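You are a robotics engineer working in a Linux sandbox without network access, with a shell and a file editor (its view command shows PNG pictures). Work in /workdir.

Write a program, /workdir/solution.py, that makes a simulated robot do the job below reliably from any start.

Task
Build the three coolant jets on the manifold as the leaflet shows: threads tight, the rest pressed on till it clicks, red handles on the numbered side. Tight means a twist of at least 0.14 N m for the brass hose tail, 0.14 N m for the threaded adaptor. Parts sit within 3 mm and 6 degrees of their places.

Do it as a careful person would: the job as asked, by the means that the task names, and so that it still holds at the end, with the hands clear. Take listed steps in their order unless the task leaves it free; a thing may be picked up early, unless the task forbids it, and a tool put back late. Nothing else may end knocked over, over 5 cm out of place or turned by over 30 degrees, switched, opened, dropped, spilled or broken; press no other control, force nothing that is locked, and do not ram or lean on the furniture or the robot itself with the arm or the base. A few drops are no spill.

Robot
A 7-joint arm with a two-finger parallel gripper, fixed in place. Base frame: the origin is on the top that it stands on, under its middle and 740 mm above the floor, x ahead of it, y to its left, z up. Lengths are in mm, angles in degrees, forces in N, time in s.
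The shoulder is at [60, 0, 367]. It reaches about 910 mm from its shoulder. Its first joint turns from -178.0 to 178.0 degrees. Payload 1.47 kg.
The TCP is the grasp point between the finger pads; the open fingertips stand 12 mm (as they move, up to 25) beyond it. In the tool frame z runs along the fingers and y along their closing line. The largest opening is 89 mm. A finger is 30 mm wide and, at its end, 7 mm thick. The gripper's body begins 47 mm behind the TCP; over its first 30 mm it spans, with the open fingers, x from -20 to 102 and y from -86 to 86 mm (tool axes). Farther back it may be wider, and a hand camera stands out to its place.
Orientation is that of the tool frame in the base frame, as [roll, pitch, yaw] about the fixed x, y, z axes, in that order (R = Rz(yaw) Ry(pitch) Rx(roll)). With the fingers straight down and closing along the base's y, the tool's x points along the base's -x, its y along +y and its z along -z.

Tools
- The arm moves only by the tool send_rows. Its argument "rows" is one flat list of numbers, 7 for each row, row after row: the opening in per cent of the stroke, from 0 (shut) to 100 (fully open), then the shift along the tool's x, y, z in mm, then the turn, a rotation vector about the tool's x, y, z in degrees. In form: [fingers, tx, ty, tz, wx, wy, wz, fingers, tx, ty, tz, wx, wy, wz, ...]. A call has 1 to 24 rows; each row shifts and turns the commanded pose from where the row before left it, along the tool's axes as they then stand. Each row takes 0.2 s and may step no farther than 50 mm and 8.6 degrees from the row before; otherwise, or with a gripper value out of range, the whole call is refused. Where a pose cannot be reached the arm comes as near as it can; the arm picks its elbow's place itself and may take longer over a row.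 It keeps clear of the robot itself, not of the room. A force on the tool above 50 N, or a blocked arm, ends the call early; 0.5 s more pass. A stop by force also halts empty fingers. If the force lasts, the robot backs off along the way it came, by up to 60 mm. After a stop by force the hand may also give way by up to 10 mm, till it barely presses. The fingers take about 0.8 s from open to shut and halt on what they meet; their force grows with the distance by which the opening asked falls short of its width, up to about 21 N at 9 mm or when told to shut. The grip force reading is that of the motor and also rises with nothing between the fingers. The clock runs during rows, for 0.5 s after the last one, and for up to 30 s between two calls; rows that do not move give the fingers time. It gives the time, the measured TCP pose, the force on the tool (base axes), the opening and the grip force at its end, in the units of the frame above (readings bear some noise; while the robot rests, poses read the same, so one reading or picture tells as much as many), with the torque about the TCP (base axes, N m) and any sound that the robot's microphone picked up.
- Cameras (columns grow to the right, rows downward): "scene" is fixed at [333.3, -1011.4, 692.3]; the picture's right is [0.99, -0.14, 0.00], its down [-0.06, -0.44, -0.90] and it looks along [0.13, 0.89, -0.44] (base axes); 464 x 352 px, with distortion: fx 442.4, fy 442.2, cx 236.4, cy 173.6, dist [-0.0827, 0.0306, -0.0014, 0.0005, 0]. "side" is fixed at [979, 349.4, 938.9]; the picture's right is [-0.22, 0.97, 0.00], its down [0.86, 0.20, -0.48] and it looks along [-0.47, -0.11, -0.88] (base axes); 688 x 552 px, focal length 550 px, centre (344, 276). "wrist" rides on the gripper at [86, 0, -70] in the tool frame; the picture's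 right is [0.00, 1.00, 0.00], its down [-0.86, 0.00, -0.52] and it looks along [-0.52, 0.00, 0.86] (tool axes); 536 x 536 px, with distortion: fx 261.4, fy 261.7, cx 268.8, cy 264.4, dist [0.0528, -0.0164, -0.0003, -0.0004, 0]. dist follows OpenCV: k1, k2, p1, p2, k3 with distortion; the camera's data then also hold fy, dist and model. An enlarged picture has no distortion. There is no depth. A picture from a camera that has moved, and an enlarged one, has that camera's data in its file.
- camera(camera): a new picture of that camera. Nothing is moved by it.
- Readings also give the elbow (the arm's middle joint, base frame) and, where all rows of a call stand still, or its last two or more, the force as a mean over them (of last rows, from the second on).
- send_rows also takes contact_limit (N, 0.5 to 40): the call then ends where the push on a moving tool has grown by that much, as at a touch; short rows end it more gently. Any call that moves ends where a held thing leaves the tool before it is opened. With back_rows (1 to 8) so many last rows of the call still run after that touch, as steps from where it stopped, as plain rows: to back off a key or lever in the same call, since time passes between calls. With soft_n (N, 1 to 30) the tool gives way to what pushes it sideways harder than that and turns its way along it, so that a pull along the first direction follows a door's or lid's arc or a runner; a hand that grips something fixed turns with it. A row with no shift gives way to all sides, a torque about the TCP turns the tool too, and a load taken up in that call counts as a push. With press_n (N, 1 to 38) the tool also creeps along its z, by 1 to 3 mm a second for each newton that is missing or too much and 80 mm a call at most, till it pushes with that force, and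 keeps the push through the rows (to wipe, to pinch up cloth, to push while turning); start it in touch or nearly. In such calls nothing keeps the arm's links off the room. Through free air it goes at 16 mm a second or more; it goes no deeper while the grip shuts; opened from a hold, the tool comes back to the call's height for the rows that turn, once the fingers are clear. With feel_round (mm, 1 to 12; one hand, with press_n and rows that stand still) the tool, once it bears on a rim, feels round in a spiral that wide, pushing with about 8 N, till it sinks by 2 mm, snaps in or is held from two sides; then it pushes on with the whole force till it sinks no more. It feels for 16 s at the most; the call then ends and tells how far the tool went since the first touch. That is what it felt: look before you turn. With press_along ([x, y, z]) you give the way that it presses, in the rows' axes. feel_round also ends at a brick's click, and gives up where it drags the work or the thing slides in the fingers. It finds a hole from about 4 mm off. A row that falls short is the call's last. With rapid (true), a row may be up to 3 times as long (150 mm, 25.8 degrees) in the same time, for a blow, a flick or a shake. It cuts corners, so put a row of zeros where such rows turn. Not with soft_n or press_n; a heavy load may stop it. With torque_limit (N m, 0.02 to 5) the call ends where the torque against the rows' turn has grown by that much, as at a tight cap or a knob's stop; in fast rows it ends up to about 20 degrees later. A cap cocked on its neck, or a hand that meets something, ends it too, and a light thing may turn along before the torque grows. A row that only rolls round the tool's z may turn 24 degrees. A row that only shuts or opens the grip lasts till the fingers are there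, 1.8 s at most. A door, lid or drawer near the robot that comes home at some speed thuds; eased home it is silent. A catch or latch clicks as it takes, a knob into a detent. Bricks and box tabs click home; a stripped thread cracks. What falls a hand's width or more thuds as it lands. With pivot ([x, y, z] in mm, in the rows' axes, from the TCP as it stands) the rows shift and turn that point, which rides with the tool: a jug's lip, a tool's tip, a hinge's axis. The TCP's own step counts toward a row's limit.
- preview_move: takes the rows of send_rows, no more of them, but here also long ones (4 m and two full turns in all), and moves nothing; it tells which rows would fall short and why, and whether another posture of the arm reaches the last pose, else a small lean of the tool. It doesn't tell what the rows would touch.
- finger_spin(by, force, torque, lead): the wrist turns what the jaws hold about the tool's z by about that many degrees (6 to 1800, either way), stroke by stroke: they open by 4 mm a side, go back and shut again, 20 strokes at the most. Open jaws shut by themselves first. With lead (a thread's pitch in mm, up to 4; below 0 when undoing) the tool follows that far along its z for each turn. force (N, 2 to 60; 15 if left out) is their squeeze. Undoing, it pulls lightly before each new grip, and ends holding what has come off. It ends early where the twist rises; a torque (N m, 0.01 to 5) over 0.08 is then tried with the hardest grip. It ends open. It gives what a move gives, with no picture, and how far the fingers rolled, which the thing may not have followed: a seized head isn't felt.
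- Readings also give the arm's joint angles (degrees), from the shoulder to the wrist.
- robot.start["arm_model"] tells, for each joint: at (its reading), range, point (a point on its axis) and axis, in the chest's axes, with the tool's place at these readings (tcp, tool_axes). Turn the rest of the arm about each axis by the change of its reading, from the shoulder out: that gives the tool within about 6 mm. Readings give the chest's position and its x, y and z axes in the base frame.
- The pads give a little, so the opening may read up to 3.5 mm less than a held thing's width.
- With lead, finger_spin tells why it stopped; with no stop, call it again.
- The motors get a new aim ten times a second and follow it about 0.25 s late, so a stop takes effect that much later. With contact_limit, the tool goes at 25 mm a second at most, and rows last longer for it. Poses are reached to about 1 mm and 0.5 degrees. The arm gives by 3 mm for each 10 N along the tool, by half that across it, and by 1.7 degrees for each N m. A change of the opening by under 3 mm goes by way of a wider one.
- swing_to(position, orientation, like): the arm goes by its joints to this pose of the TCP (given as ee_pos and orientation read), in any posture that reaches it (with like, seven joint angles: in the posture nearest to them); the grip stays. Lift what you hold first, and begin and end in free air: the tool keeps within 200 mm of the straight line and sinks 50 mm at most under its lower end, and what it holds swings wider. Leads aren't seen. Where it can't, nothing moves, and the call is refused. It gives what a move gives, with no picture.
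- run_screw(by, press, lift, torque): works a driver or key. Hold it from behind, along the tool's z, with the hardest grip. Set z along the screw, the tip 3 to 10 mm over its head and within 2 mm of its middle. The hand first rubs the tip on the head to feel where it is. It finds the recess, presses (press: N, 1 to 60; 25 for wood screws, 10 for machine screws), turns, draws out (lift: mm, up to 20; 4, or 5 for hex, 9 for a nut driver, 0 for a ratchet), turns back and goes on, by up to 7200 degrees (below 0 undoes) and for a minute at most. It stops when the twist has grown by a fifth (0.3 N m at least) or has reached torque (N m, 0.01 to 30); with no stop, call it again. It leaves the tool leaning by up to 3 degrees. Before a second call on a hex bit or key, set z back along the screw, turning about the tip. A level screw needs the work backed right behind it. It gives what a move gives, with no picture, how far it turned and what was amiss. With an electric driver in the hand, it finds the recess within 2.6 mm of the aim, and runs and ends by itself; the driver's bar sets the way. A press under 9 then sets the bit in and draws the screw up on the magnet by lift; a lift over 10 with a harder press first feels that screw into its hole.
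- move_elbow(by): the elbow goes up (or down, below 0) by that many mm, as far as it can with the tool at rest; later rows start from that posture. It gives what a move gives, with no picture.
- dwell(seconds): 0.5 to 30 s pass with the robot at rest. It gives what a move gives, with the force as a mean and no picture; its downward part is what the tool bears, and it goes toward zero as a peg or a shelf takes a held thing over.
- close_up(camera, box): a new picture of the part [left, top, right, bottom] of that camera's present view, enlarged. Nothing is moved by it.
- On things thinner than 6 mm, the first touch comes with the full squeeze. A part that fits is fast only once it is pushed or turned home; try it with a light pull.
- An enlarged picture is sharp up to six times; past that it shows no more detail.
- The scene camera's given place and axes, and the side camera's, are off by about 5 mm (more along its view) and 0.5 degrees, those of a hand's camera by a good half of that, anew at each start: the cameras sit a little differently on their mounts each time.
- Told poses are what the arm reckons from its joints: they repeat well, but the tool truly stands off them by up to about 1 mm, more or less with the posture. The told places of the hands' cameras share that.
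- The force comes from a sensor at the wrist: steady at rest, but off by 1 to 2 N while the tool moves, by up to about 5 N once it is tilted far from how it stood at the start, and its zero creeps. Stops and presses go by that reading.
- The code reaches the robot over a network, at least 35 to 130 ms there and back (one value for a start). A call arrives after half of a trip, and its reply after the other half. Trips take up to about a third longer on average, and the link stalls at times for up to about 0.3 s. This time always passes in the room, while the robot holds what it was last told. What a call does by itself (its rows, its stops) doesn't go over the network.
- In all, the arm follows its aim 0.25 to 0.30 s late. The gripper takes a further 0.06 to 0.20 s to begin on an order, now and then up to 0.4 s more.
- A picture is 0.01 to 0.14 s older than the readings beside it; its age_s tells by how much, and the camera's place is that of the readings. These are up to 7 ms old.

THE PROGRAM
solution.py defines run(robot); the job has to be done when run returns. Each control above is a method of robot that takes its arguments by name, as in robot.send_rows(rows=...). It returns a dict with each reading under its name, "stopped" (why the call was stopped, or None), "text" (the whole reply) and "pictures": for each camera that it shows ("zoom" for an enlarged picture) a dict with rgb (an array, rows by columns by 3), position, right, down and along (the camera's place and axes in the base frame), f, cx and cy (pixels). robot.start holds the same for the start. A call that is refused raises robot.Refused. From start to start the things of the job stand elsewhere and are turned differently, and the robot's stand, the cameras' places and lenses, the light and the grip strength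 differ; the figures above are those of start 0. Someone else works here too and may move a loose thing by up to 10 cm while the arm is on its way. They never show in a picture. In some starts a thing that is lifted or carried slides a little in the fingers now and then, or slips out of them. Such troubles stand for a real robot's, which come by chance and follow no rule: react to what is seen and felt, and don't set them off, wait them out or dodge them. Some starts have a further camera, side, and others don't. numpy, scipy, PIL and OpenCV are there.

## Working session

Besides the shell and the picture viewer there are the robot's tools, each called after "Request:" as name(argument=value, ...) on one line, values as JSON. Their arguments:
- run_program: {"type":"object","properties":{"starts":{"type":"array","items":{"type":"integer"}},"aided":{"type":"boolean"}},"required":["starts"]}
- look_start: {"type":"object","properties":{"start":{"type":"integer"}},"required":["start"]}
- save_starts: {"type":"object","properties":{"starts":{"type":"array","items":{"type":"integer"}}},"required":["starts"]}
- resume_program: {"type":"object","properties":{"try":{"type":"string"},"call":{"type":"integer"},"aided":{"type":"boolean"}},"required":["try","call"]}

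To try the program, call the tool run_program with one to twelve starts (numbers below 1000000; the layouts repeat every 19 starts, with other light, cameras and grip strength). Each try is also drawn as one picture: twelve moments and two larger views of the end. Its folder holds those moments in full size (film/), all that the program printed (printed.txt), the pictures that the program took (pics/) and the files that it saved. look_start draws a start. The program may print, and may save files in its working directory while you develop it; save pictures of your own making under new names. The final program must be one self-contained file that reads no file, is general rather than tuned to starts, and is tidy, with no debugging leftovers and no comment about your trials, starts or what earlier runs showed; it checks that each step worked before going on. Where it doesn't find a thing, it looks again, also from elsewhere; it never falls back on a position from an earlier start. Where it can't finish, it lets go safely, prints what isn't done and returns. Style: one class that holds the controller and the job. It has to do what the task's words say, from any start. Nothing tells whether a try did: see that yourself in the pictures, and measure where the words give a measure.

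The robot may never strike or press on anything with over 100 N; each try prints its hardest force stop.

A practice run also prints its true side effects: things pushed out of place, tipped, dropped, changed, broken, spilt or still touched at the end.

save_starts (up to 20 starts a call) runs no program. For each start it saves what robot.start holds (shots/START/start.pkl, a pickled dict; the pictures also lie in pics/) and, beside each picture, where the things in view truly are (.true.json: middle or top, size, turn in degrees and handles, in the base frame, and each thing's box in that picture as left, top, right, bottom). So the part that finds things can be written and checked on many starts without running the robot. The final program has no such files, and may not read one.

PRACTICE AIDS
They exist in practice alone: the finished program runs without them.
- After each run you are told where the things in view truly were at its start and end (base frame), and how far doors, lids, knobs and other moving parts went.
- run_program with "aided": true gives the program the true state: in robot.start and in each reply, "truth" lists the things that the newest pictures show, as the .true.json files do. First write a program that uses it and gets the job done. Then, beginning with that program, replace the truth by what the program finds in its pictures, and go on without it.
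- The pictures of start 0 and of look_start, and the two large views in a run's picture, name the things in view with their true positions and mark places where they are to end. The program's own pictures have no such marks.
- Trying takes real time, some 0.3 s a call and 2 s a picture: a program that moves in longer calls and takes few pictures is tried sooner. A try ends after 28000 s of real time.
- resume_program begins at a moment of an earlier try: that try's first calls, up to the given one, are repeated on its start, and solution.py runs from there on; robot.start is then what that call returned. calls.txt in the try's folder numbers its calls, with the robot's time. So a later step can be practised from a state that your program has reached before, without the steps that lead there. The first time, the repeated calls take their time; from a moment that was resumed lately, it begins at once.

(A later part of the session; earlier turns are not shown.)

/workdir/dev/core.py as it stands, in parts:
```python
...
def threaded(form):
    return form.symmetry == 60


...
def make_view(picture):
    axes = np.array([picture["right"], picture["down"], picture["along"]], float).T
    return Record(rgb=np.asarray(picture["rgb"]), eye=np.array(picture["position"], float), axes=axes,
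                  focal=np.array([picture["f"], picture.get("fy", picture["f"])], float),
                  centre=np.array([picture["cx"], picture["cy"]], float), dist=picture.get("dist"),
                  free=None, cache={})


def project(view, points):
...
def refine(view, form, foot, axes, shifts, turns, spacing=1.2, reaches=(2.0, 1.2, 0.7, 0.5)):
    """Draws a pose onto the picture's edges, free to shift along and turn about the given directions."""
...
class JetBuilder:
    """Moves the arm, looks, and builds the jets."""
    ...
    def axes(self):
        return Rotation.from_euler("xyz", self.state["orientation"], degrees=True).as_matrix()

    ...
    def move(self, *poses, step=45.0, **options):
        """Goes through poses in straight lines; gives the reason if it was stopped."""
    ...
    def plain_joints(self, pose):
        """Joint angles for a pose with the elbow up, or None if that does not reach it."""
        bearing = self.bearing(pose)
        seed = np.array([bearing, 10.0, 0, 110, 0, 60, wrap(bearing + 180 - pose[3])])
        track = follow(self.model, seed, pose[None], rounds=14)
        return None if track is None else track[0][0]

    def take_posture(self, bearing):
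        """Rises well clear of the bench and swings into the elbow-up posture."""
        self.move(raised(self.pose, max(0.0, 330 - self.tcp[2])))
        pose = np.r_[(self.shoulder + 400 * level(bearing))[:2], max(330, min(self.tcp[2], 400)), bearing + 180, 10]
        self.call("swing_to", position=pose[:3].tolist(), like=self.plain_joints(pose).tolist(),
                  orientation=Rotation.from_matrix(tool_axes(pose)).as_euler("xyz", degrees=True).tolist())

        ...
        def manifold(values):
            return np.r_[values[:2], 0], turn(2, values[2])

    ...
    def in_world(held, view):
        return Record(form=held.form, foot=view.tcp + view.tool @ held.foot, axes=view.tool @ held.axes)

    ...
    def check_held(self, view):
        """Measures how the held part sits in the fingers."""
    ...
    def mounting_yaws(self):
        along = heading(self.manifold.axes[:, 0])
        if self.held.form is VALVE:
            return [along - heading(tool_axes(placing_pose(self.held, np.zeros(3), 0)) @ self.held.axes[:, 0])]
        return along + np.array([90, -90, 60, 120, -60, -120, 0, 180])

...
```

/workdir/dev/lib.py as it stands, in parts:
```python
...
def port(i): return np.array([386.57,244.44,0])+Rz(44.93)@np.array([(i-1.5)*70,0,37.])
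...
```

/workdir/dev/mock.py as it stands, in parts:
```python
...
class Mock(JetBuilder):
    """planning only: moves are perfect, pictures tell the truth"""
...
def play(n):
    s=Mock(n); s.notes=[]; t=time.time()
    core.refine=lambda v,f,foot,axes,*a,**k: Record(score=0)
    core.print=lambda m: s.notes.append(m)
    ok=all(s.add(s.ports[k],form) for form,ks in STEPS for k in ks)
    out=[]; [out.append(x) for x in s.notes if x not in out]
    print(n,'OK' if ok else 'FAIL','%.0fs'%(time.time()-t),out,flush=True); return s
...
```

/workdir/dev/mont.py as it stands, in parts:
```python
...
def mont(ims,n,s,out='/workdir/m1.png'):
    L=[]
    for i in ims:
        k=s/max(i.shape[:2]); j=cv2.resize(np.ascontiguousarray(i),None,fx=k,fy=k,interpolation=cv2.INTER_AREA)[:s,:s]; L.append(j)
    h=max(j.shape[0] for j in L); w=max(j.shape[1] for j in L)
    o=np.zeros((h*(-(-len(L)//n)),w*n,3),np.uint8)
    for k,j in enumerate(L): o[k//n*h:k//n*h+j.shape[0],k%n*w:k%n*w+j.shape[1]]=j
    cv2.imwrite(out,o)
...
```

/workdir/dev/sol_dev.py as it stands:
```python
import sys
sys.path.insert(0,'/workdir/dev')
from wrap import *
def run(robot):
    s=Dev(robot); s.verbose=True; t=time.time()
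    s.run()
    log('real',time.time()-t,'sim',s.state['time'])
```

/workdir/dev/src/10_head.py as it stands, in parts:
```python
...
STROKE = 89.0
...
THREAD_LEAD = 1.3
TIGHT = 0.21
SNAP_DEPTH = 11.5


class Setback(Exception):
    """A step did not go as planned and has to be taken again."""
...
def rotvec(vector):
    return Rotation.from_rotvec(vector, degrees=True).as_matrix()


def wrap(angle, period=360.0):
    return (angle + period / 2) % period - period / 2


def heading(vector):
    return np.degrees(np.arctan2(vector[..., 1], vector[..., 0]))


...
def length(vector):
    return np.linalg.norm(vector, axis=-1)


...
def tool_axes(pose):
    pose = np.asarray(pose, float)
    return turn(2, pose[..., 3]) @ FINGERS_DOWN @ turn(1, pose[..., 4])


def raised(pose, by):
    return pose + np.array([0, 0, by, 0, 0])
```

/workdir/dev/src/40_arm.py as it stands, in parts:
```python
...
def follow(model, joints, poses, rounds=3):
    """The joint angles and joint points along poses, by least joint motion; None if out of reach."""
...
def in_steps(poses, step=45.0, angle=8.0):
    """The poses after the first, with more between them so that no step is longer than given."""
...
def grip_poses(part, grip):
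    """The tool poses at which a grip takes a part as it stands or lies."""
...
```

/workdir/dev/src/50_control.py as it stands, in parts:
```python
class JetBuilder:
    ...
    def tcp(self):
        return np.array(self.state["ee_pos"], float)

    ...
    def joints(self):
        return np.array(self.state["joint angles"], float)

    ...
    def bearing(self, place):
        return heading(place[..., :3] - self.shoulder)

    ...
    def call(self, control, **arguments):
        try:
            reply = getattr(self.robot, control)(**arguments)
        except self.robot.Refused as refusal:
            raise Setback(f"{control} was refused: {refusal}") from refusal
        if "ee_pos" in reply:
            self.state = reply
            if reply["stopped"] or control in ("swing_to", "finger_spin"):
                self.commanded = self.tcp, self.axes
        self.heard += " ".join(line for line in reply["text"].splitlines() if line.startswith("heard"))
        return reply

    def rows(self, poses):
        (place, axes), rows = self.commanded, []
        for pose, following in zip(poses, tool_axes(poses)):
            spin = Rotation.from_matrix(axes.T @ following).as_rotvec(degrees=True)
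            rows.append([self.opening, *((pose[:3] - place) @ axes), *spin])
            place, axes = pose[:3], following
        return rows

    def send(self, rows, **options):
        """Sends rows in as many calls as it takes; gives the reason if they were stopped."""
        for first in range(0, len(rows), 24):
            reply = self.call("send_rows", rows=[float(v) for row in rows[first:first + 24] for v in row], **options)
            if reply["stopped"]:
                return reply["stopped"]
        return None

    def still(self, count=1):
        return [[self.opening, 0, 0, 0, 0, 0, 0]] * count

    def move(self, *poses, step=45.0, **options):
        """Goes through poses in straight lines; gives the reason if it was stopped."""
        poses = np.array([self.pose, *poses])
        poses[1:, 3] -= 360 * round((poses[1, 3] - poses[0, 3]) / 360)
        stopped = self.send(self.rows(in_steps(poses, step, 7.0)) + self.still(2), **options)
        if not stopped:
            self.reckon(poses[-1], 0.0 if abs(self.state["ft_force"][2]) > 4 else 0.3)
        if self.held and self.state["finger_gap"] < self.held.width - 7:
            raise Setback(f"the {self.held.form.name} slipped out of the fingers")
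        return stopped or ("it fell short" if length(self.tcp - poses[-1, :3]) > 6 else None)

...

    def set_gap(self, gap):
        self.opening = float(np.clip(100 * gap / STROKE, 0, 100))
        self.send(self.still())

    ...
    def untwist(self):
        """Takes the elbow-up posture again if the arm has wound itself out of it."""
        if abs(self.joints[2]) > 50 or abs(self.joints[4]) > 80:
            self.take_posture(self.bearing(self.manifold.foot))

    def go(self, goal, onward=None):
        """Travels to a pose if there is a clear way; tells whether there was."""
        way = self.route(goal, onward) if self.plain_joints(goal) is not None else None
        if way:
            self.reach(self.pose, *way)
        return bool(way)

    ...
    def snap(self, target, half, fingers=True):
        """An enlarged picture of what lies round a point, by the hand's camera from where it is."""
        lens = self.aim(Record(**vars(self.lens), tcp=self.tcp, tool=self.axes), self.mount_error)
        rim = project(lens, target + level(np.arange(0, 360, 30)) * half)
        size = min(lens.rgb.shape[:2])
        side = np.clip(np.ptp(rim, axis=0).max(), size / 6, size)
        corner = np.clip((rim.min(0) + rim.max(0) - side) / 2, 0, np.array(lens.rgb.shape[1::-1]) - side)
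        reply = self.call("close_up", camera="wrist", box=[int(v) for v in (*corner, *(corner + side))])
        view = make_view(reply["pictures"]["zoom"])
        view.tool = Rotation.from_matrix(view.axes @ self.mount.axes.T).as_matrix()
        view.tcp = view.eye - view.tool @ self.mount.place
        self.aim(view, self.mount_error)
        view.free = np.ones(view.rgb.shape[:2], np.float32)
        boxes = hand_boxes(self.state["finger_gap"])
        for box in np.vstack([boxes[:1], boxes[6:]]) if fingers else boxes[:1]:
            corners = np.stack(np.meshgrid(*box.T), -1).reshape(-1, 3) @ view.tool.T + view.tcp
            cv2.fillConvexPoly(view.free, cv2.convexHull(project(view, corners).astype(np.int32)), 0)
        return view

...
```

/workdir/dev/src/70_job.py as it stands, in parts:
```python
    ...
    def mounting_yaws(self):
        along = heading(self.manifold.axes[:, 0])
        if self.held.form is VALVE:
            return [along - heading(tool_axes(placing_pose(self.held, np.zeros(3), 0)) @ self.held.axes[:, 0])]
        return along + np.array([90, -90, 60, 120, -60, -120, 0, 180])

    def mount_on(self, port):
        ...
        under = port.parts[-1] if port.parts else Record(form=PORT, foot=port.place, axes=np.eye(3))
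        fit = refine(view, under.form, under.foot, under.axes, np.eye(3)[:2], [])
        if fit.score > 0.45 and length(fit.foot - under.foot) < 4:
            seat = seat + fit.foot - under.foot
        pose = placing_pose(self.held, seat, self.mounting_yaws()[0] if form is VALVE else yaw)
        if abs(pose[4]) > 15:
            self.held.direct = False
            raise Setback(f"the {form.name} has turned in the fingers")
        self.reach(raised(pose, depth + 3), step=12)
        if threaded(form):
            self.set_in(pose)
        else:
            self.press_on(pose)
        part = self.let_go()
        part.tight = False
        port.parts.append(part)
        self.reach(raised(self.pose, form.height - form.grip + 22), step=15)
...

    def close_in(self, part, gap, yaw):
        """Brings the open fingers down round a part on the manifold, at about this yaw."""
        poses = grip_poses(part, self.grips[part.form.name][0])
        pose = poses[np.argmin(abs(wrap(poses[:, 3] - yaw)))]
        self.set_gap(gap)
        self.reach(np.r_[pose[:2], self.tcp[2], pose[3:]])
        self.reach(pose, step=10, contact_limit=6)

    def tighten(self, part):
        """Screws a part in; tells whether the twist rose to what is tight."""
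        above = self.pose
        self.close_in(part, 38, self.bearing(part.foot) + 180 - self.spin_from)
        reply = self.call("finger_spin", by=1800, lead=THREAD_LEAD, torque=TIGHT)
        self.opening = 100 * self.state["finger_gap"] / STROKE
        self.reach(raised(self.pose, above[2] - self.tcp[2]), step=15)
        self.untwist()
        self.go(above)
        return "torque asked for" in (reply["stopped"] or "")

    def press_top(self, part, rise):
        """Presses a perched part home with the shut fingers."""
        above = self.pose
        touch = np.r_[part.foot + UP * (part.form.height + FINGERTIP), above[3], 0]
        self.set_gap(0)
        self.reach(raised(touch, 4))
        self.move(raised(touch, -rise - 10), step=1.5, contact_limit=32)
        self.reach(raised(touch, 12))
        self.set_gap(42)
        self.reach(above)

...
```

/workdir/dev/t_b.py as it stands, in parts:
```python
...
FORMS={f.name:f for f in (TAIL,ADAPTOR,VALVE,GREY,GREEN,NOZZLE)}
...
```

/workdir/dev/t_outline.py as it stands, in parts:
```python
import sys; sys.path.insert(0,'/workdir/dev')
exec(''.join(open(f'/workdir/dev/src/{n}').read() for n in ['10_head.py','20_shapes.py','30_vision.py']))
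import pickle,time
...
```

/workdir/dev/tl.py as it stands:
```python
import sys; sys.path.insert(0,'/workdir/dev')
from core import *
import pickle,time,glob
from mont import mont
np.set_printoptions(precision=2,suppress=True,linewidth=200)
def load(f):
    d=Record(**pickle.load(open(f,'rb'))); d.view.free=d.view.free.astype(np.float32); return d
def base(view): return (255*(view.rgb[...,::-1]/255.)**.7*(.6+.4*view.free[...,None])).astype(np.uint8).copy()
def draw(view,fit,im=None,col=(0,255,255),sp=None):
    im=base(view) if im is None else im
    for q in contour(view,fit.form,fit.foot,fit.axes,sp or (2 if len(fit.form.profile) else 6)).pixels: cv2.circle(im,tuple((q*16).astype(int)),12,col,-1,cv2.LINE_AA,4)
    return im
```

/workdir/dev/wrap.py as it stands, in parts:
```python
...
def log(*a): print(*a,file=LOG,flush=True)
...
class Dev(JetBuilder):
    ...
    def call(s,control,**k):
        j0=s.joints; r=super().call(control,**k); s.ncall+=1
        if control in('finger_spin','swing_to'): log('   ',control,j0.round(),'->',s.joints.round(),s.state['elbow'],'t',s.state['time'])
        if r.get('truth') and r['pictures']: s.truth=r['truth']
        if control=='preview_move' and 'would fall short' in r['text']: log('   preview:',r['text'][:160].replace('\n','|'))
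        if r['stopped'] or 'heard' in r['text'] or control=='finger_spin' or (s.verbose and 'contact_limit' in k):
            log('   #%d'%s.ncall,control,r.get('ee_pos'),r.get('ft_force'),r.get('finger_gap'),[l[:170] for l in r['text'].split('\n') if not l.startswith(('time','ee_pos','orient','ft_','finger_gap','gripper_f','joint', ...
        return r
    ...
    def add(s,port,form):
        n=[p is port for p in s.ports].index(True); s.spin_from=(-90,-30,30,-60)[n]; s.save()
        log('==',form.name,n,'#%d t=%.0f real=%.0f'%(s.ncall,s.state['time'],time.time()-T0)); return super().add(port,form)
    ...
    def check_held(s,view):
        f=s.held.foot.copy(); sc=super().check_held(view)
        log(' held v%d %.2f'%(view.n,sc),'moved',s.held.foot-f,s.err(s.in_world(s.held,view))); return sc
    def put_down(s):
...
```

```bash
cd /workdir/dev; cat > t_h.py <<'E'
from t_b import *
ims=[]
for run,n,k in (('014_start27',20,0),('014_start27',26,1),('014_start27',30,2),('014_start27',34,3),('014_start0',14,0),('014_start27',38,1)):
    d=load('/workdir/runs/%s/v%03d.pkl'%(run,n)); v=d.view; s=JetBuilder.__new__(JetBuilder)
    s.held=d.held; s.held.form=FORMS[d.held.form]; im=base(v)
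    sc=s.check_held(v); w=s.in_world(s.held,v); draw(v,w,im)
    m=d.manifold; place=m.foot+m.axes@[-105+70*k,0,36]
    f=refine(v,PORT,place,np.eye(3),np.eye(3)[:2],[]); draw(v,f,im,(0,0,255),2); ims.append(im)
    print(run,n,'held %.2f'%sc,s.held.foot,'port %.2f'%f.score,(f.foot-place)@v.tool,'yaw',heading(v.tool[:,1])-90,'aim tcp',(f.foot-v.tool@s.held.foot)[:2],'plain',place[:2])
mont(ims,3,520)
E
python3 t_h.py; grep -h "went since" ../runs/014_*/log.txt | cut -c1-130
```

```text
014_start27 20 held 0.68 [-1.7  -1.5  37.24] port 0.96 [-0.48 -0.01  0.  ] yaw -224.92763263421108 aim tcp [382.25  96.5 ] plain [382.37  98.58]
014_start27 26 held 0.73 [-1.02 -1.69 36.04] port 0.97 [-0.21  0.29  0.  ] yaw -225.0066572567152 aim tcp [430.96 146.21] plain [431.78 148.16]
014_start27 30 held 0.68 [-1.61 -1.62 36.06] port 0.97 [ 0.05  0.16 -0.  ] yaw -225.17593548624467 aim tcp [481.07 195.13] plain [481.19 197.75]
014_start27 34 held 0.68 [-1.32 -1.77 36.49] port 0.97 [-0.35 -0.19  0.  ] yaw -225.11790733627078 aim tcp [529.96 245.38] plain [530.59 247.34]
014_start0 14 held 0.68 [-1.63  0.53 36.83] port 0.97 [-0.78  0.19 -0.  ] yaw -224.8604355375618 aim tcp [313.25 170.13] plain [312.37 170.29]
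014_start27 38 held 0.72 [ 0.03 -1.41 40.54] port 0.15 [0.46 0.06 0.  ] yaw -225.16699809937762 aim tcp [430.74 146.75] plain [431.78 148.16]
   #56 send_rows [311.2, 170.0, 67.6] [1.2, -0.2, 0.1] 24.6 ['the tool went since the first touch: [-2.0, -0.7, -5.4]', 'stopped i
   #101 send_rows [381.7, 99.1, 67.6] [0.5, 0.1, 0.5] 24.5 ['the tool went since the first touch: [-0.4, 1.5, -5.6]', 'stopped in 
   #170 send_rows [479.9, 198.4, 67.0] [1.5, -0.4, 0.7] 24.8 ['the tool went since the first touch: [-1.0, 3.0, -5.5]', 'hardest p
   #196 send_rows [529.6, 247.8, 67.1] [1.2, 0.3, 0.5] 24.5 ['the tool went since the first touch: [-1.7, 2.2, -5.4]', 'hardest pr
```

View /workdir/m1.png

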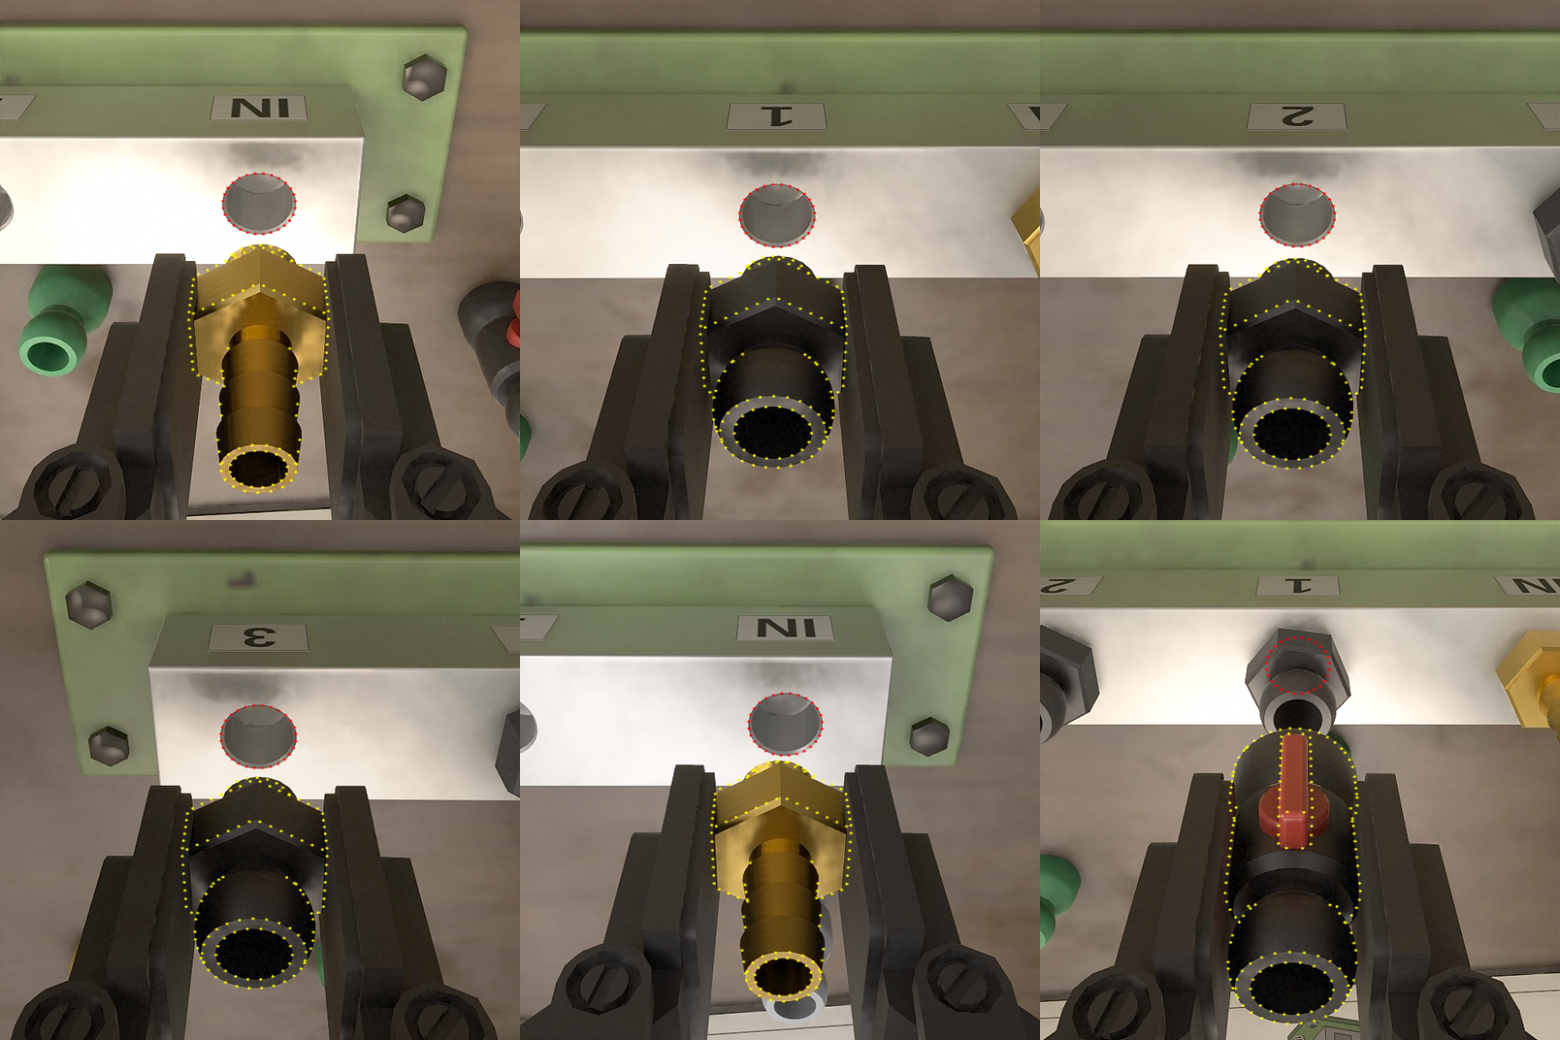

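```bash
cd /workdir/dev; cat > t_h.py <<'E'
from t_b import *
for run,n,k in (('014_start27',20,0),('014_start27',26,1),('014_start27',30,2),('014_start27',34,3),('014_start0',14,0)):
    d=load('/workdir/runs/%s/v%03d.pkl'%(run,n)); v=d.view; s=JetBuilder.__new__(JetBuilder)
    s.held=d.held; s.held.form=FORMS[d.held.form]; f0=s.held.foot.copy()
    sc=s.check_held(v); w=s.in_world(s.held,v)
    m=d.manifold; place=m.foot+m.axes@[-105+70*k,0,36]
    f=refine(v,PORT,place,np.eye(3),np.eye(3)[:2],[])
    print(run,n,'told',f0,'held',s.held.foot,'top',s.held.foot+s.held.axes[:,2]*w.form.height,'port in tool',(f.foot-v.tcp)@v.tool,'tcp',v.tcp,'toolz',v.tool[:,2].round(4).tolist())
    print('   px port',project(v,f.foot),'foot',project(v,w.foot),'top',project(v,w.foot+w.axes[:,2]*w.form.height),'c',v.centre,v.focal,'eye',(v.eye-v.tcp)@v.tool)
print(d.mount.place,d.mount.axes)
E
python3 t_h.py
```

```text
014_start27 20 told [-0.16 -0.08 37.5 ] held [-1.7  -1.5  37.24] top [-1.   -1.34 -9.36] port in tool [-1.9  -1.68 63.86] tcp [382.32  96.14  99.85] toolz [-0.0019, 0.004, -1.0]
   px port [266.74 210.45] foot [266.84 280.91] top [266.16 483.44] c [273.5 183.4] [663.7 663.7] eye [ 85.74  -0.78 -69.34]
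014_start27 26 told [-0.43 -0.   36.5 ] held [-1.02 -1.69 36.04] top [-0.42 -1.69 -0.45] port in tool [-2.47 -1.24 63.49] tcp [432.31 145.52  99.49] toolz [-0.0002, -0.0004, -1.0]
   px port [264.71 222.8 ] foot [261.93 293.86] top [260.28 446.23] c [269.8 191.9] [685.8 685.8] eye [ 85.74  -0.78 -69.34]
014_start27 30 told [-0.28  0.   36.6 ] held [-1.61 -1.62 36.06] top [-1.03 -1.62 -0.44] port in tool [-1.76 -0.91 62.78] tcp [481.66 195.39  98.77] toolz [0.0008, 0.0052, -1.0]
   px port [264.85 222.4 ] foot [261.03 296.06] top [259.5  447.62] c [268.5 192.6] [680.6 680.6] eye [ 85.74  -0.78 -69.34]
014_start27 34 told [ 0.12 -0.03 36.7 ] held [-1.32 -1.77 36.49] top [-1.2  -1.71 -0.01] port in tool [-1.84 -1.27 62.72] tcp [530.53 245.26  98.71] toolz [0.0055, 0.0042, -1.0]
   px port [265.85 223.9 ] foot [262.89 294.81] top [261.56 447.77] c [271.1 193.6] [682.7 682.7] eye [ 85.74  -0.78 -69.34]
014_start0 14 told [ 0.1  -0.04 37.2 ] held [-1.63  0.53 36.83] top [-1.01  0.61 -9.76] port in tool [-2.18  2.25 63.02] tcp [314.87 171.12  99.02] toolz [-0.0009, -0.0056, -1.0]
   px port [273.16 211.14] foot [267.06 277.43] top [270.91 471.  ] c [259.5 192.7] [690.6 690.6] eye [ 85.76  -1.47 -75.6 ]
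[ 85.4    0.38 -69.9 ] [[ 0.   -0.86 -0.52]
 [ 1.    0.   -0.  ]
 [ 0.   -0.52  0.86]]
```

```bash
cd /workdir; cat > solution.py <<'E'
import sys
sys.path.insert(0,'/workdir/dev')
from wrap import *
np.set_printoptions(precision=2)
def run(robot):
    s=Dev(robot)
    print('mount',s.mount.place)
    def rel():
        r=s.call('close_up',camera='wrist',box=[150,150,400,400]); v=make_view(r['pictures']['zoom'])
        print(s.pose,(v.eye-s.tcp)@s.axes,Rotation.from_matrix(s.axes.T@v.axes@s.mount.axes.T).as_rotvec(degrees=True),'ee_pos' in r, v.eye-s.tcp-s.axes@s.mount.place)
    rel()
    s.take_posture(20); rel()
    for p in ([450,100,300,200,0],[450,100,300,110,0],[450,100,300,290,0],[550,200,250,135,0],[450,0,250,180,30]):
        p=np.array(p,float); s.move(p); rel()
    r=s.call('preview_move',rows=[100.,0,0,0,0,0,0]); print(r['text'], list(r))
    r=s.call('send_rows',rows=[100.,0,0,0,0,0,0]); print(r['text'], list(r['pictures']))
E
```

```text
(no output)
```

Request:
run_program(starts=[27], aided=true)

```text
start 27: the program ran to its end; ended at 27 s after 18 calls; force stops 0; side effects: none; picture: runs/015_start27/film.png
truly, at the start (base frame, mm): brass hose tail middle [605.0, 307.0, 12.0], turned 133.0 degrees; threaded adaptor middle [692.0, 223.0, 18.0], turned 27.0 degrees; threaded adaptor middle [645.0, 335.0, 18.0], turned -32.0 degrees; threaded adaptor middle [621.0, 217.0, 18.0], turned 165.0 degrees; coolant valve middle [583.0, 54.0, 25.0], turned 37.0 degrees; coolant valve middle [518.0, 7.0, 25.0], turned -106.0 degrees; coolant valve middle [280.0, 85.0, 25.0], turned 42.0 degrees; long grey hose piece middle [373.0, -70.0, 26.0], turned -136.0 degrees; long grey hose piece middle [381.0, -128.0, 26.0],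 turned -138.0 degrees; long grey hose piece middle [373.0, 3.0, 26.0], turned -66.0 degrees; short green hose piece middle [386.0, 184.0, 16.0], turned -128.0 degrees; short green hose piece middle [696.0, 401.0, 16.0], turned 69.0 degrees; short green hose piece middle [422.0, 308.0, 16.0], turned -76.0 degrees; yellow nozzle middle [484.0, 375.0, 19.0], turned -92.0 degrees; yellow nozzle middle [744.0, 299.0, 19.0], turned -138.0 degrees; yellow nozzle middle [806.0, 278.0, 19.0], turned 147.0 degrees
truly, at the end (base frame, mm): brass hose tail middle [605.0, 307.0, 12.0], turned 133.0 degrees; threaded adaptor middle [692.0, 223.0, 18.0], turned 27.0 degrees; threaded adaptor middle [645.0, 335.0, 18.0], turned -32.0 degrees; threaded adaptor middle [621.0, 217.0, 18.0], turned 165.0 degrees; coolant valve middle [583.0, 54.0, 25.0], turned 37.0 degrees; coolant valve middle [518.0, 7.0, 25.0], turned -106.0 degrees; coolant valve middle [280.0, 85.0, 25.0], turned 42.0 degrees; long grey hose piece middle [373.0, -70.0, 26.0], turned -136.0 degrees; long grey hose piece middle [381.0, -128.0, 26.0], turned -138.0 degrees; long grey hose piece middle [373.0, 3.0, 26.0], turned -66.0 degrees; short green hose piece middle [386.0, 184.0, 16.0], turned -128.0 degrees; short green hose piece middle [696.0, 401.0, 16.0], turned 69.0 degrees; short green hose piece middle [422.0, 308.0, 16.0], turned -76.0 degrees; yellow nozzle middle [484.0, 375.0, 19.0], turned -92.0 degrees; yellow nozzle middle [744.0, 299.0, 19.0], turned -138.0 degrees; yellow nozzle middle [806.0, 278.0, 19.0], turned 147.0 degrees
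mount [ 85.5  -1.3 -70. ]
[442.  203.1 309.4 360.    0. ] [ 85.4  -1.3 -70.1] [-0.01 -0.    0.01] False [0.1 0.  0.1]
[436.3 136.8 329.9 199.9   9.8] [ 86.31   1.05 -70.13] [0.28 0.2  0.07] False [ 1.52 -1.94  0.27]
[449.6 100.1 300.2 200.    0.3] [ 86.34   1.25 -70.15] [0.26 0.17 0.04] False [ 1.66 -2.11  0.15]
[449.5 100.4 299.9 110.3   0.3] [ 87.66  -0.28 -70.04] [ 0.25 -0.09 -0.02] False [-0.21 -2.38  0.05]
[449.3 100.4 300.  289.9   0.2] [ 84.93  -0.08 -69.7 ] [0.11 0.15 0.01] False [ 1.34 -0.12 -0.3 ]
[548.7 200.2 249.5 135.4   0.1] [ 87.59   0.22 -70.25] [ 0.31 -0.06  0.02] False [ 0.42 -2.55  0.26]
[449.7  -0.  249.6 180.1  30.1] [ 86.76   0.97 -69.92] [0.3  0.12 0.09] False [ 1.14 -2.27  0.56]
every row is in reach ['stopped', 'text', 'every row is in reach', 'truth', 'pictures']
time: 26.9
ee_pos: [449.8, -0.0, 249.5]
orientation: [180.0, -30.1, 0.1]
ft_force: [0.2, 0.3, 0.1]
mean force: [0.18, 0.31, -0.02]
ft_torque: [-0.04, 0.05, -0.03]
finger_gap: 88.9
gripper_force: 0.1
joint angles: [17.1, -23.0, -25.5, 164.4, -38.1, 8.2, 27.2]
elbow: [-0.9, -41.7, 655.0]
joints allow a turn about the tool's z of: [230.0, -230.0]
chest position: [0.2, 0.0, 367.0]
chest axes: [[1.0, 0.0, 0.0], [0.0, 1.0, 0.0], [0.0, 0.0, 1.0]] []
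```

```bash
cd /workdir/dev; cat > t_i.py <<'E'
from mock import *
s=Mock(0)
for r in (260,320,380,450,550,680):
  for z in (100,200):
    out=[]
    for a,b in ((0,90),(-60,60),(-90,90),(0,165)):
        p=np.array([60+r,0,z,180-a,0.]); q=p.copy(); q[3]=180-b
        j=s.plain_joints(p); tr=follow(s.model,j,in_steps(np.array([p,q]),25,7),5)
        out.append('--' if tr is None else '%s e%d'%(tr[0][-1][[0,1,2,4,6]].round().astype(int).tolist(),tr[1][-1][3][1]))
    print(r,z,*out,sep=' | ')
E
python3 t_i.py
```

```text
260 | 100 | [-9, -4, 10, 3, 88] e4 | [-12, -4, 13, 4, 57] e5 | [-18, -4, 20, 7, 86] e8 | [-16, -4, 18, 6, 161] e7
260 | 200 | [-16, -32, 19, 14, 79] e48 | [-22, -33, 25, 19, 46] e65 | [-33, -37, 38, 30, 68] e103 | [-30, -36, 35, 27, 145] e93
320 | 100 | [9, 5, -8, 2, 88] e4 | [12, 5, -11, 3, 58] e5 | [18, 5, -17, 5, 86] e8 | [17, 5, -15, 5, 162] e7
320 | 200 | [-13, -17, 14, 6, 85] e20 | [-17, -17, 18, 8, 54] e27 | [-27, -18, 28, 13, 80] e44 | [-24, -18, 26, 12, 156] e39
380 | 100 | [16, 13, -15, 9, 83] e19 | [22, 13, -20, 13, 51] e26 | [33, 15, -30, 20, 75] e43 | [30, 14, -27, 18, 152] e38
380 | 200 | [-4, -5, 4, 1, 90] e1 | [-6, -5, 6, 1, 59] e2 | [-9, -5, 9, 1, 89] e3 | [-8, -5, 8, 1, 164] e3
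450 | 100 | [18, 22, -17, 14, 80] e34 | [24, 23, -23, 19, 46] e47 | [36, 26, -34, 30, 69] e75 | [33, 25, -31, 27, 145] e67
450 | 200 | [6, 7, -6, 1, 89] e3 | [8, 7, -8, 2, 59] e5 | [12, 7, -12, 2, 88] e7 | [11, 7, -11, 2, 163] e7
550 | 100 | [17, 36, -18, 17, 78] e46 | [22, 38, -24, 23, 45] e62 | [32, 41, -35, 34, 67] e94 | [30, 40, -32, 32, 144] e86
550 | 200 | [13, 24, -15, 8, 85] e25 | [18, 25, -20, 11, 53] e34 | [27, 27, -30, 17, 79] e54 | [24, 26, -27, 15, 155] e49
680 | 100 | [10, 60, -16, 17, 82] e32 | [13, 61, -21, 22, 50] e43 | [18, 63, -31, 32, 76] e61 | [17, 63, -29, 30, 152] e57
680 | 200 | [9, 51, -16, 13, 84] e27 | [12, 52, -21, 18, 52] e36 | [17, 54, -31, 26, 78] e52 | [16, 54, -29, 24, 154] e48
```

```bash
cd /workdir/dev/src; python3 - <<'E'
import re
def sub(f,a,b,n=1):
    t=open(f).read(); assert t.count(a)>=1,(f,a); open(f,'w').write(t.replace(a,b) if n==0 else t.replace(a,b,n))
f='50_control.py'
sub(f,'''        except self.robot.Refused as refusal:
            raise''','''        except self.robot.Refused as refusal:
            self.commanded = self.tcp, self.axes
            raise''')
sub(f,'''            if reply["stopped"] or control in ("swing_to", "finger_spin"):
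''','''            if reply["stopped"] or "out of reach" in reply["text"] or "press_n" in arguments or control != "send_rows":
''')
t=open(f).read()
a=t.index('    def move(self'); b=t.index('    def set_gap')
t=t[:a]+'''    def move(self, *poses, step=42.0, **options):
        """Goes through poses in straight lines; gives the reason if it was stopped."""
        poses = np.array([self.pose, *poses])
        poses[1:, 3] -= 360 * round((poses[1, 3] - poses[0, 3]) / 360)
        stopped = self.send(self.rows(in_steps(poses, step, 6.5)) + self.still(2), **options)
        if not stopped:
            self.reckon(poses[-1])
        if self.held and self.state["finger_gap"] < self.held.width - 7:
            raise Setback(f"the {self.held.form.name} slipped out of the fingers")
        return stopped

    def reckon(self, goal):
        """Rows count from the commanded pose: draws the notion of it toward the reading, unless the tool is pushed."""
        axes = tool_axes(goal)
        shift, spin = self.tcp - goal[:3], Rotation.from_matrix(self.axes @ axes.T).as_rotvec(degrees=True)
        pushed = abs(self.state["ft_force"][2]) > 4
        share = 1.0 if length(shift) > 2 + 6 * pushed or length(spin) > 1.5 else 0.3 * (not pushed)
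        self.commanded = goal[:3] + share * shift, rotvec(share * spin) @ axes

    def reach(self, *poses, within=2.0, **options):
        """Goes through poses where nothing is to be met, and makes up for a small miss of the last one."""
        for last in (False, False, True):
            stopped = self.move(*poses, **options)
            miss, askew = length(self.tcp - poses[-1][:3]), length(wrap(self.pose[3:] - poses[-1][3:]))
            if stopped or miss > (3 if last else 12) or askew > (3 if last else 12):
                raise Setback(f"the hand was stopped: {stopped or 'it fell short'}")
            if miss < within and askew < 1.5:
                return
            poses = poses[-1:]

'''+t[b:]
open(f,'w').write(t)
sub(f,'''        if abs(self.joints[2]) > 50 or abs(self.joints[4]) > 80:''','''        if abs(self.joints[2]) > 28 or abs(self.joints[4]) > 60:''')
sub(f,'''        view.tool = Rotation.from_matrix(view.axes @ self.mount.axes.T).as_matrix()
        view.tcp = view.eye - view.tool @ self.mount.place
''','''        view.tcp, view.tool = self.tcp, self.axes
''')
f='70_job.py'
sub(f,'''        return along + np.array([90, -90, 60, 120, -60, -120, 0, 180])
''','''        if threaded(self.held.form):
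            return self.spinning_yaw(self.manifold.foot) + np.array([0, -30, 30, -60, 60, -90, -120, -150])
        return along + np.array([90, -90, 60, 120, -60, -120, 0, 180])

    def spinning_yaw(self, place):
        """The yaw from which the wrist's strokes swing evenly about the middle of its range."""
        return self.bearing(place) + 180 + SPIN_STROKE / 2
''')
t=open(f).read()
a=t.index('    def close_in(self'); b=t.index('    def press_top')
t=t[:a]+'''    def close_in(self, part, gap, yaw):
        """Brings the open fingers down round a part on the manifold, at about this yaw; gives the height they came from."""
        poses, height = grip_poses(part, self.grips[part.form.name][0]), self.tcp[2]
        poses = poses[np.argsort(abs(wrap(poses[:, 3] - yaw)))]
        if abs(wrap(poses[0, 3] - self.pose[3])) > 45:
            self.untwist()
        self.set_gap(gap)
        for pose in poses[:3]:
            if self.go(np.r_[pose[:2], height, pose[3:]], pose):
                self.reach(pose, step=10, contact_limit=6)
                return height
        raise Setback(f"no way was found to the {part.form.name} on the manifold")

    def tighten(self, part):
        """Screws a part in; tells whether the twist rose to what is tight."""
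        height = self.close_in(part, 38, self.spinning_yaw(part.foot))
        reply = self.call("finger_spin", by=1800, lead=THREAD_LEAD, torque=TIGHT)
        self.opening = 100 * self.state["finger_gap"] / STROKE
        self.reach(np.r_[self.tcp[:2], height, self.pose[3], 0], step=15)
        return "torque asked for" in (reply["stopped"] or "")

'''+t[b:]
open(f,'w').write(t)
sub(f,'''        above = self.pose
        self.close_in(part, 40, above[3])
''','''        height = self.close_in(part, 40, self.pose[3])
''')
sub(f,'''        self.reach(raised(self.pose, above[2] - self.tcp[2]), step=15)

    def secure''','''        self.reach(raised(self.pose, height - self.tcp[2]), step=15)

    def secure''')
sub(f,"self.reach(raised(pose, depth + 3), step=12)","self.reach(raised(pose, depth + 3), step=12, within=0.8)")
sub('10_head.py','TIGHT = 0.21\n','TIGHT = 0.21\nSPIN_STROKE = 130.0\n')
E
cd ..; python3 - <<'E'
t=open('wrap.py').read()
t=t.replace("s.spin_from=(-90,-30,30,-60)[n]; ","")
old=t[t.index("        if r['stopped'] or 'heard' in r['text']"):t.index("        return r\n    def snap")]
new='''        extra=[l[:120].replace('; the commanded pose is now the measured one','') for l in r['text'].split('\\n') if l and not l.startswith(('time','ee_pos','orient','ft_','finger_gap','gripper_f','joint','elbow','chest','mean force','stops so far','force, mean','hardest press'))]
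        extra=['TOUCH' if 'changed by as much' in l else l for l in extra]
        if 'ee_pos' in r and (extra or 'press_n' in k): log('   #%d'%s.ncall,control[:6],r.get('ee_pos'),r.get('ft_force'),r.get('finger_gap'),extra)
'''
t=t.replace(old,new)
t=t.replace("'moved',s.held.foot-f,","'moved',s.held.foot-f,'J',s.joints.round().astype(int).tolist(),")
open('wrap.py','w').write(t)
E
sh build.sh; cp sol_dev.py ../solution.py; (python3 mock.py 0 1 2 3 4 5 6 7 8 9 > /tmp/m1.txt & python3 mock.py 10 11 12 13 14 15 16 17 18 > /tmp/m2.txt; wait); cat /tmp/m1.txt /tmp/m2.txt | cut -c1-420
```

```text
0 OK 8s ['adaptor r165 gt-24 t-24 0s', 'adaptor r786 gt24 t24 0s', 't valve r196 gt-12 t-12 1s', 'POSTURE', 'e piece r223 gt12 t12 1s', 'Trying again, as the hand was stopped: IK.', 'e piece r147 gt-24 t-24 2s', 'e piece r735 gt12 t12 0s', ' nozzle r747 gt12 t12 0s']
1 OK 4s ['POSTURE', 'adaptor r724 gt12 t12 0s', 't valve r202 gt-12 t-12 0s', ' nozzle r731 gt12 t12 0s']
2 OK 5s ['POSTURE', 'Trying again, as the hand was stopped: IK.']
3 OK 3s ['POSTURE', ' nozzle r730 gt12 t12 0s', ' nozzle r758 gt12 t12 0s']
4 OK 7s ['se tail r217 gt-12 t-12 0s', 'adaptor r189 gt-12 t-12 0s', 'adaptor r175 gt-12 t-12 0s', 'POSTURE', 't valve r195 gt-12 t-12 3s', 'e piece r205 gt-12 t-12 0s']
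5 OK 5s ['POSTURE', 't valve r202 gt-12 t-12 0s', "Trying again, as the coolant valve can't be brought to its place in this grip.", 'e piece r733 gt12 t12 0s', 'e piece r815 gt34 t34 1s', ' nozzle r723 gt12 t12 0s']
6 OK 7s ['adaptor r211 gt-12 t-12 0s', 'POSTURE', 't valve r165 gt-12 t-12 1s', 'e piece r213 gt-12 t-12 1s', 'e piece r221 gt12 t12 0s', 'e piece r814 gt34 t34 1s', ' nozzle r778 gt24 t24 1s']
7 OK 6s ['se tail r475 gt0 t0 0s', 'adaptor r760 gt24 t24 0s', 'POSTURE', 't valve r194 gt-12 t-12 0s', 'e piece r220 gt12 t12 0s', 'e piece r780 gt24 t24 1s', ' nozzle r748 gt12 t12 0s']
8 OK 6s ['se tail r603 gt90 t-7 0s', 'se tail r626 gt70 t-27 0s', 'POSTURE', 'e piece r752 gt12 t12 0s', ' nozzle r747 gt12 t12 0s', ' nozzle r796 gt24 t24 1s']
9 OK 4s ['POSTURE', 'e piece r153 gt-24 t-24 1s']
10 OK 6s ['POSTURE', 'adaptor r728 gt12 t12 0s', 't valve r217 gt-12 t-12 0s', 'e piece r227 gt12 t12 1s', 'e piece r741 gt12 t12 0s', ' nozzle r787 gt24 t24 1s', ' nozzle r783 gt24 t24 1s']
11 OK 8s ['POSTURE', 'adaptor r759 gt12 t12 0s', 't valve r142 gt-24 t-24 3s', 'e piece r186 gt-12 t-12 2s', ' nozzle r818 gt34 t34 1s']
12 OK 14s ['POSTURE', 'adaptor r189 gt-12 t-12 0s', 'Trying again, as the hand was stopped: IK.', 't valve r149 gt-24 t-24 2s', 'e piece r168 gt-24 t-24 1s', 'e piece r166 gt-12 t-12 3s', 'e piece r765 gt24 t24 1s']
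13 OK 8s ['adaptor r226 gt12 t12 0s', 'POSTURE', 't valve r771 gt24 t24 1s', 'e piece r223 gt12 t12 1s', 'e piece r123 gt-34 t-34 1s', ' nozzle r177 gt-24 t-24 1s', ' nozzle r103 gt-24 t-24 1s']
14 OK 4s ['POSTURE', 't valve r213 gt-12 t-12 0s', 'e piece r735 gt12 t12 0s', ' nozzle r722 gt12 t12 0s']
15 OK 7s ['POSTURE', 'adaptor r484 gt24 t24 0s', 'e piece r167 gt-24 t-24 1s', ' nozzle r761 gt24 t24 1s', ' nozzle r813 gt34 t34 1s']
16 OK 6s ['POSTURE', 't valve r222 gt12 t12 0s', 'e piece r218 gt-12 t-12 0s', 'e piece r737 gt12 t12 0s', ' nozzle r779 gt24 t24 1s', ' nozzle r759 gt12 t12 1s']
17 OK 11s ['POSTURE', 't valve r174 gt-24 t-24 2s', 't valve r179 gt-12 t-12 2s', 'e piece r212 gt-12 t-12 1s', 'e piece r156 gt-24 t-24 1s', 'e piece r187 gt-12 t-12 0s', 'e piece r762 gt24 t24 1s', 'e piece r737 gt12 t12 0s']
18 OK 9s ['adaptor r830 gt34 t34 0s', 't valve r182 gt-24 t-24 2s', 't valve r206 gt-12 t-12 1s', 'POSTURE', 'e piece r141 gt-24 t-24 2s', 'e piece r812 gt34 t34 1s']
```

```bash
cd /workdir/dev; cat > t_j.py <<'E'
from mock import *
import traceback
om=Mock.move
def mv(s,*p,**k):
    j=s.joints; p0=s.pose; r=om(s,*p,**k)
    if r: print('IK',[f.name for f in traceback.extract_stack()][-6:-1],j,p0,p[-1])
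    return r
Mock.move=mv
omo=Mock.mount_on
def mo(s,port):
    j=s.joints; p=s.pose
    try: omo(s,port)
    except Setback as e: print(e,j,p,s.mounting_yaws() if s.held else None,s.bearing(port.place)); raise
Mock.mount_on=mo
for n in map(int,sys.argv[1:]): play(n)
E
python3 t_j.py 0 2 5 12 | cut -c1-300
```

```text
IK ['<genexpr>', 'add', 'fetch', 'put_down', 'reach'] [  43.5   23.2  -21.8  150.3  126.6    5.9 -108.4] [358.7  33.   45.9 186.3  12. ] [358.7  33.  108.4 186.3  12. ]
0 OK 9s ['adaptor r165 gt-24 t-24 0s', 'adaptor r786 gt24 t24 0s', 't valve r196 gt-12 t-12 1s', 'POSTURE', 'e piece r223 gt12 t12 1s', 'Trying again, as the hand was stopped: IK.', 'e piece r147 gt-24 t-24 2s', 'e piece r735 gt12 t12 0s', ' nozzle r747 gt12 t12 0s']
IK ['add', 'fetch', 'pick', 'pick', 'reach'] [-26.   15.8 -22.8 166.   77.1  17.6  -9.5] [ 166.1 -167.3   37.4   64.   -12. ] [ 166.1 -167.3   99.4  424.   -12. ]
2 OK 5s ['POSTURE', 'Trying again, as the hand was stopped: IK.']
the coolant valve can't be brought to its place in this grip [-37.    1.1 -25.4 163.5   1.9  15.5 163.7] [ 197.  -267.   102.8  -47.9   -0. ] [np.float64(90.0)] -27.520544206045326
5 OK 5s ['POSTURE', 't valve r202 gt-12 t-12 0s', "Trying again, as the coolant valve can't be brought to its place in this grip.", 'e piece r733 gt12 t12 0s', 'e piece r815 gt34 t34 1s', ' nozzle r723 gt12 t12 0s']
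IK ['add', 'fetch', 'pick', 'pick', 'reach'] [   6.9   16.    35.2  170.     1.1    4.5 -130.5] [191.3 181.8  43.4 351.   12. ] [191.3 181.8 105.4 351.   12. ]
12 OK 13s ['POSTURE', 'adaptor r189 gt-12 t-12 0s', 'Trying again, as the hand was stopped: IK.', 't valve r149 gt-24 t-24 2s', 'e piece r168 gt-24 t-24 1s', 'e piece r166 gt-12 t-12 3s', 'e piece r765 gt24 t24 1s']
```

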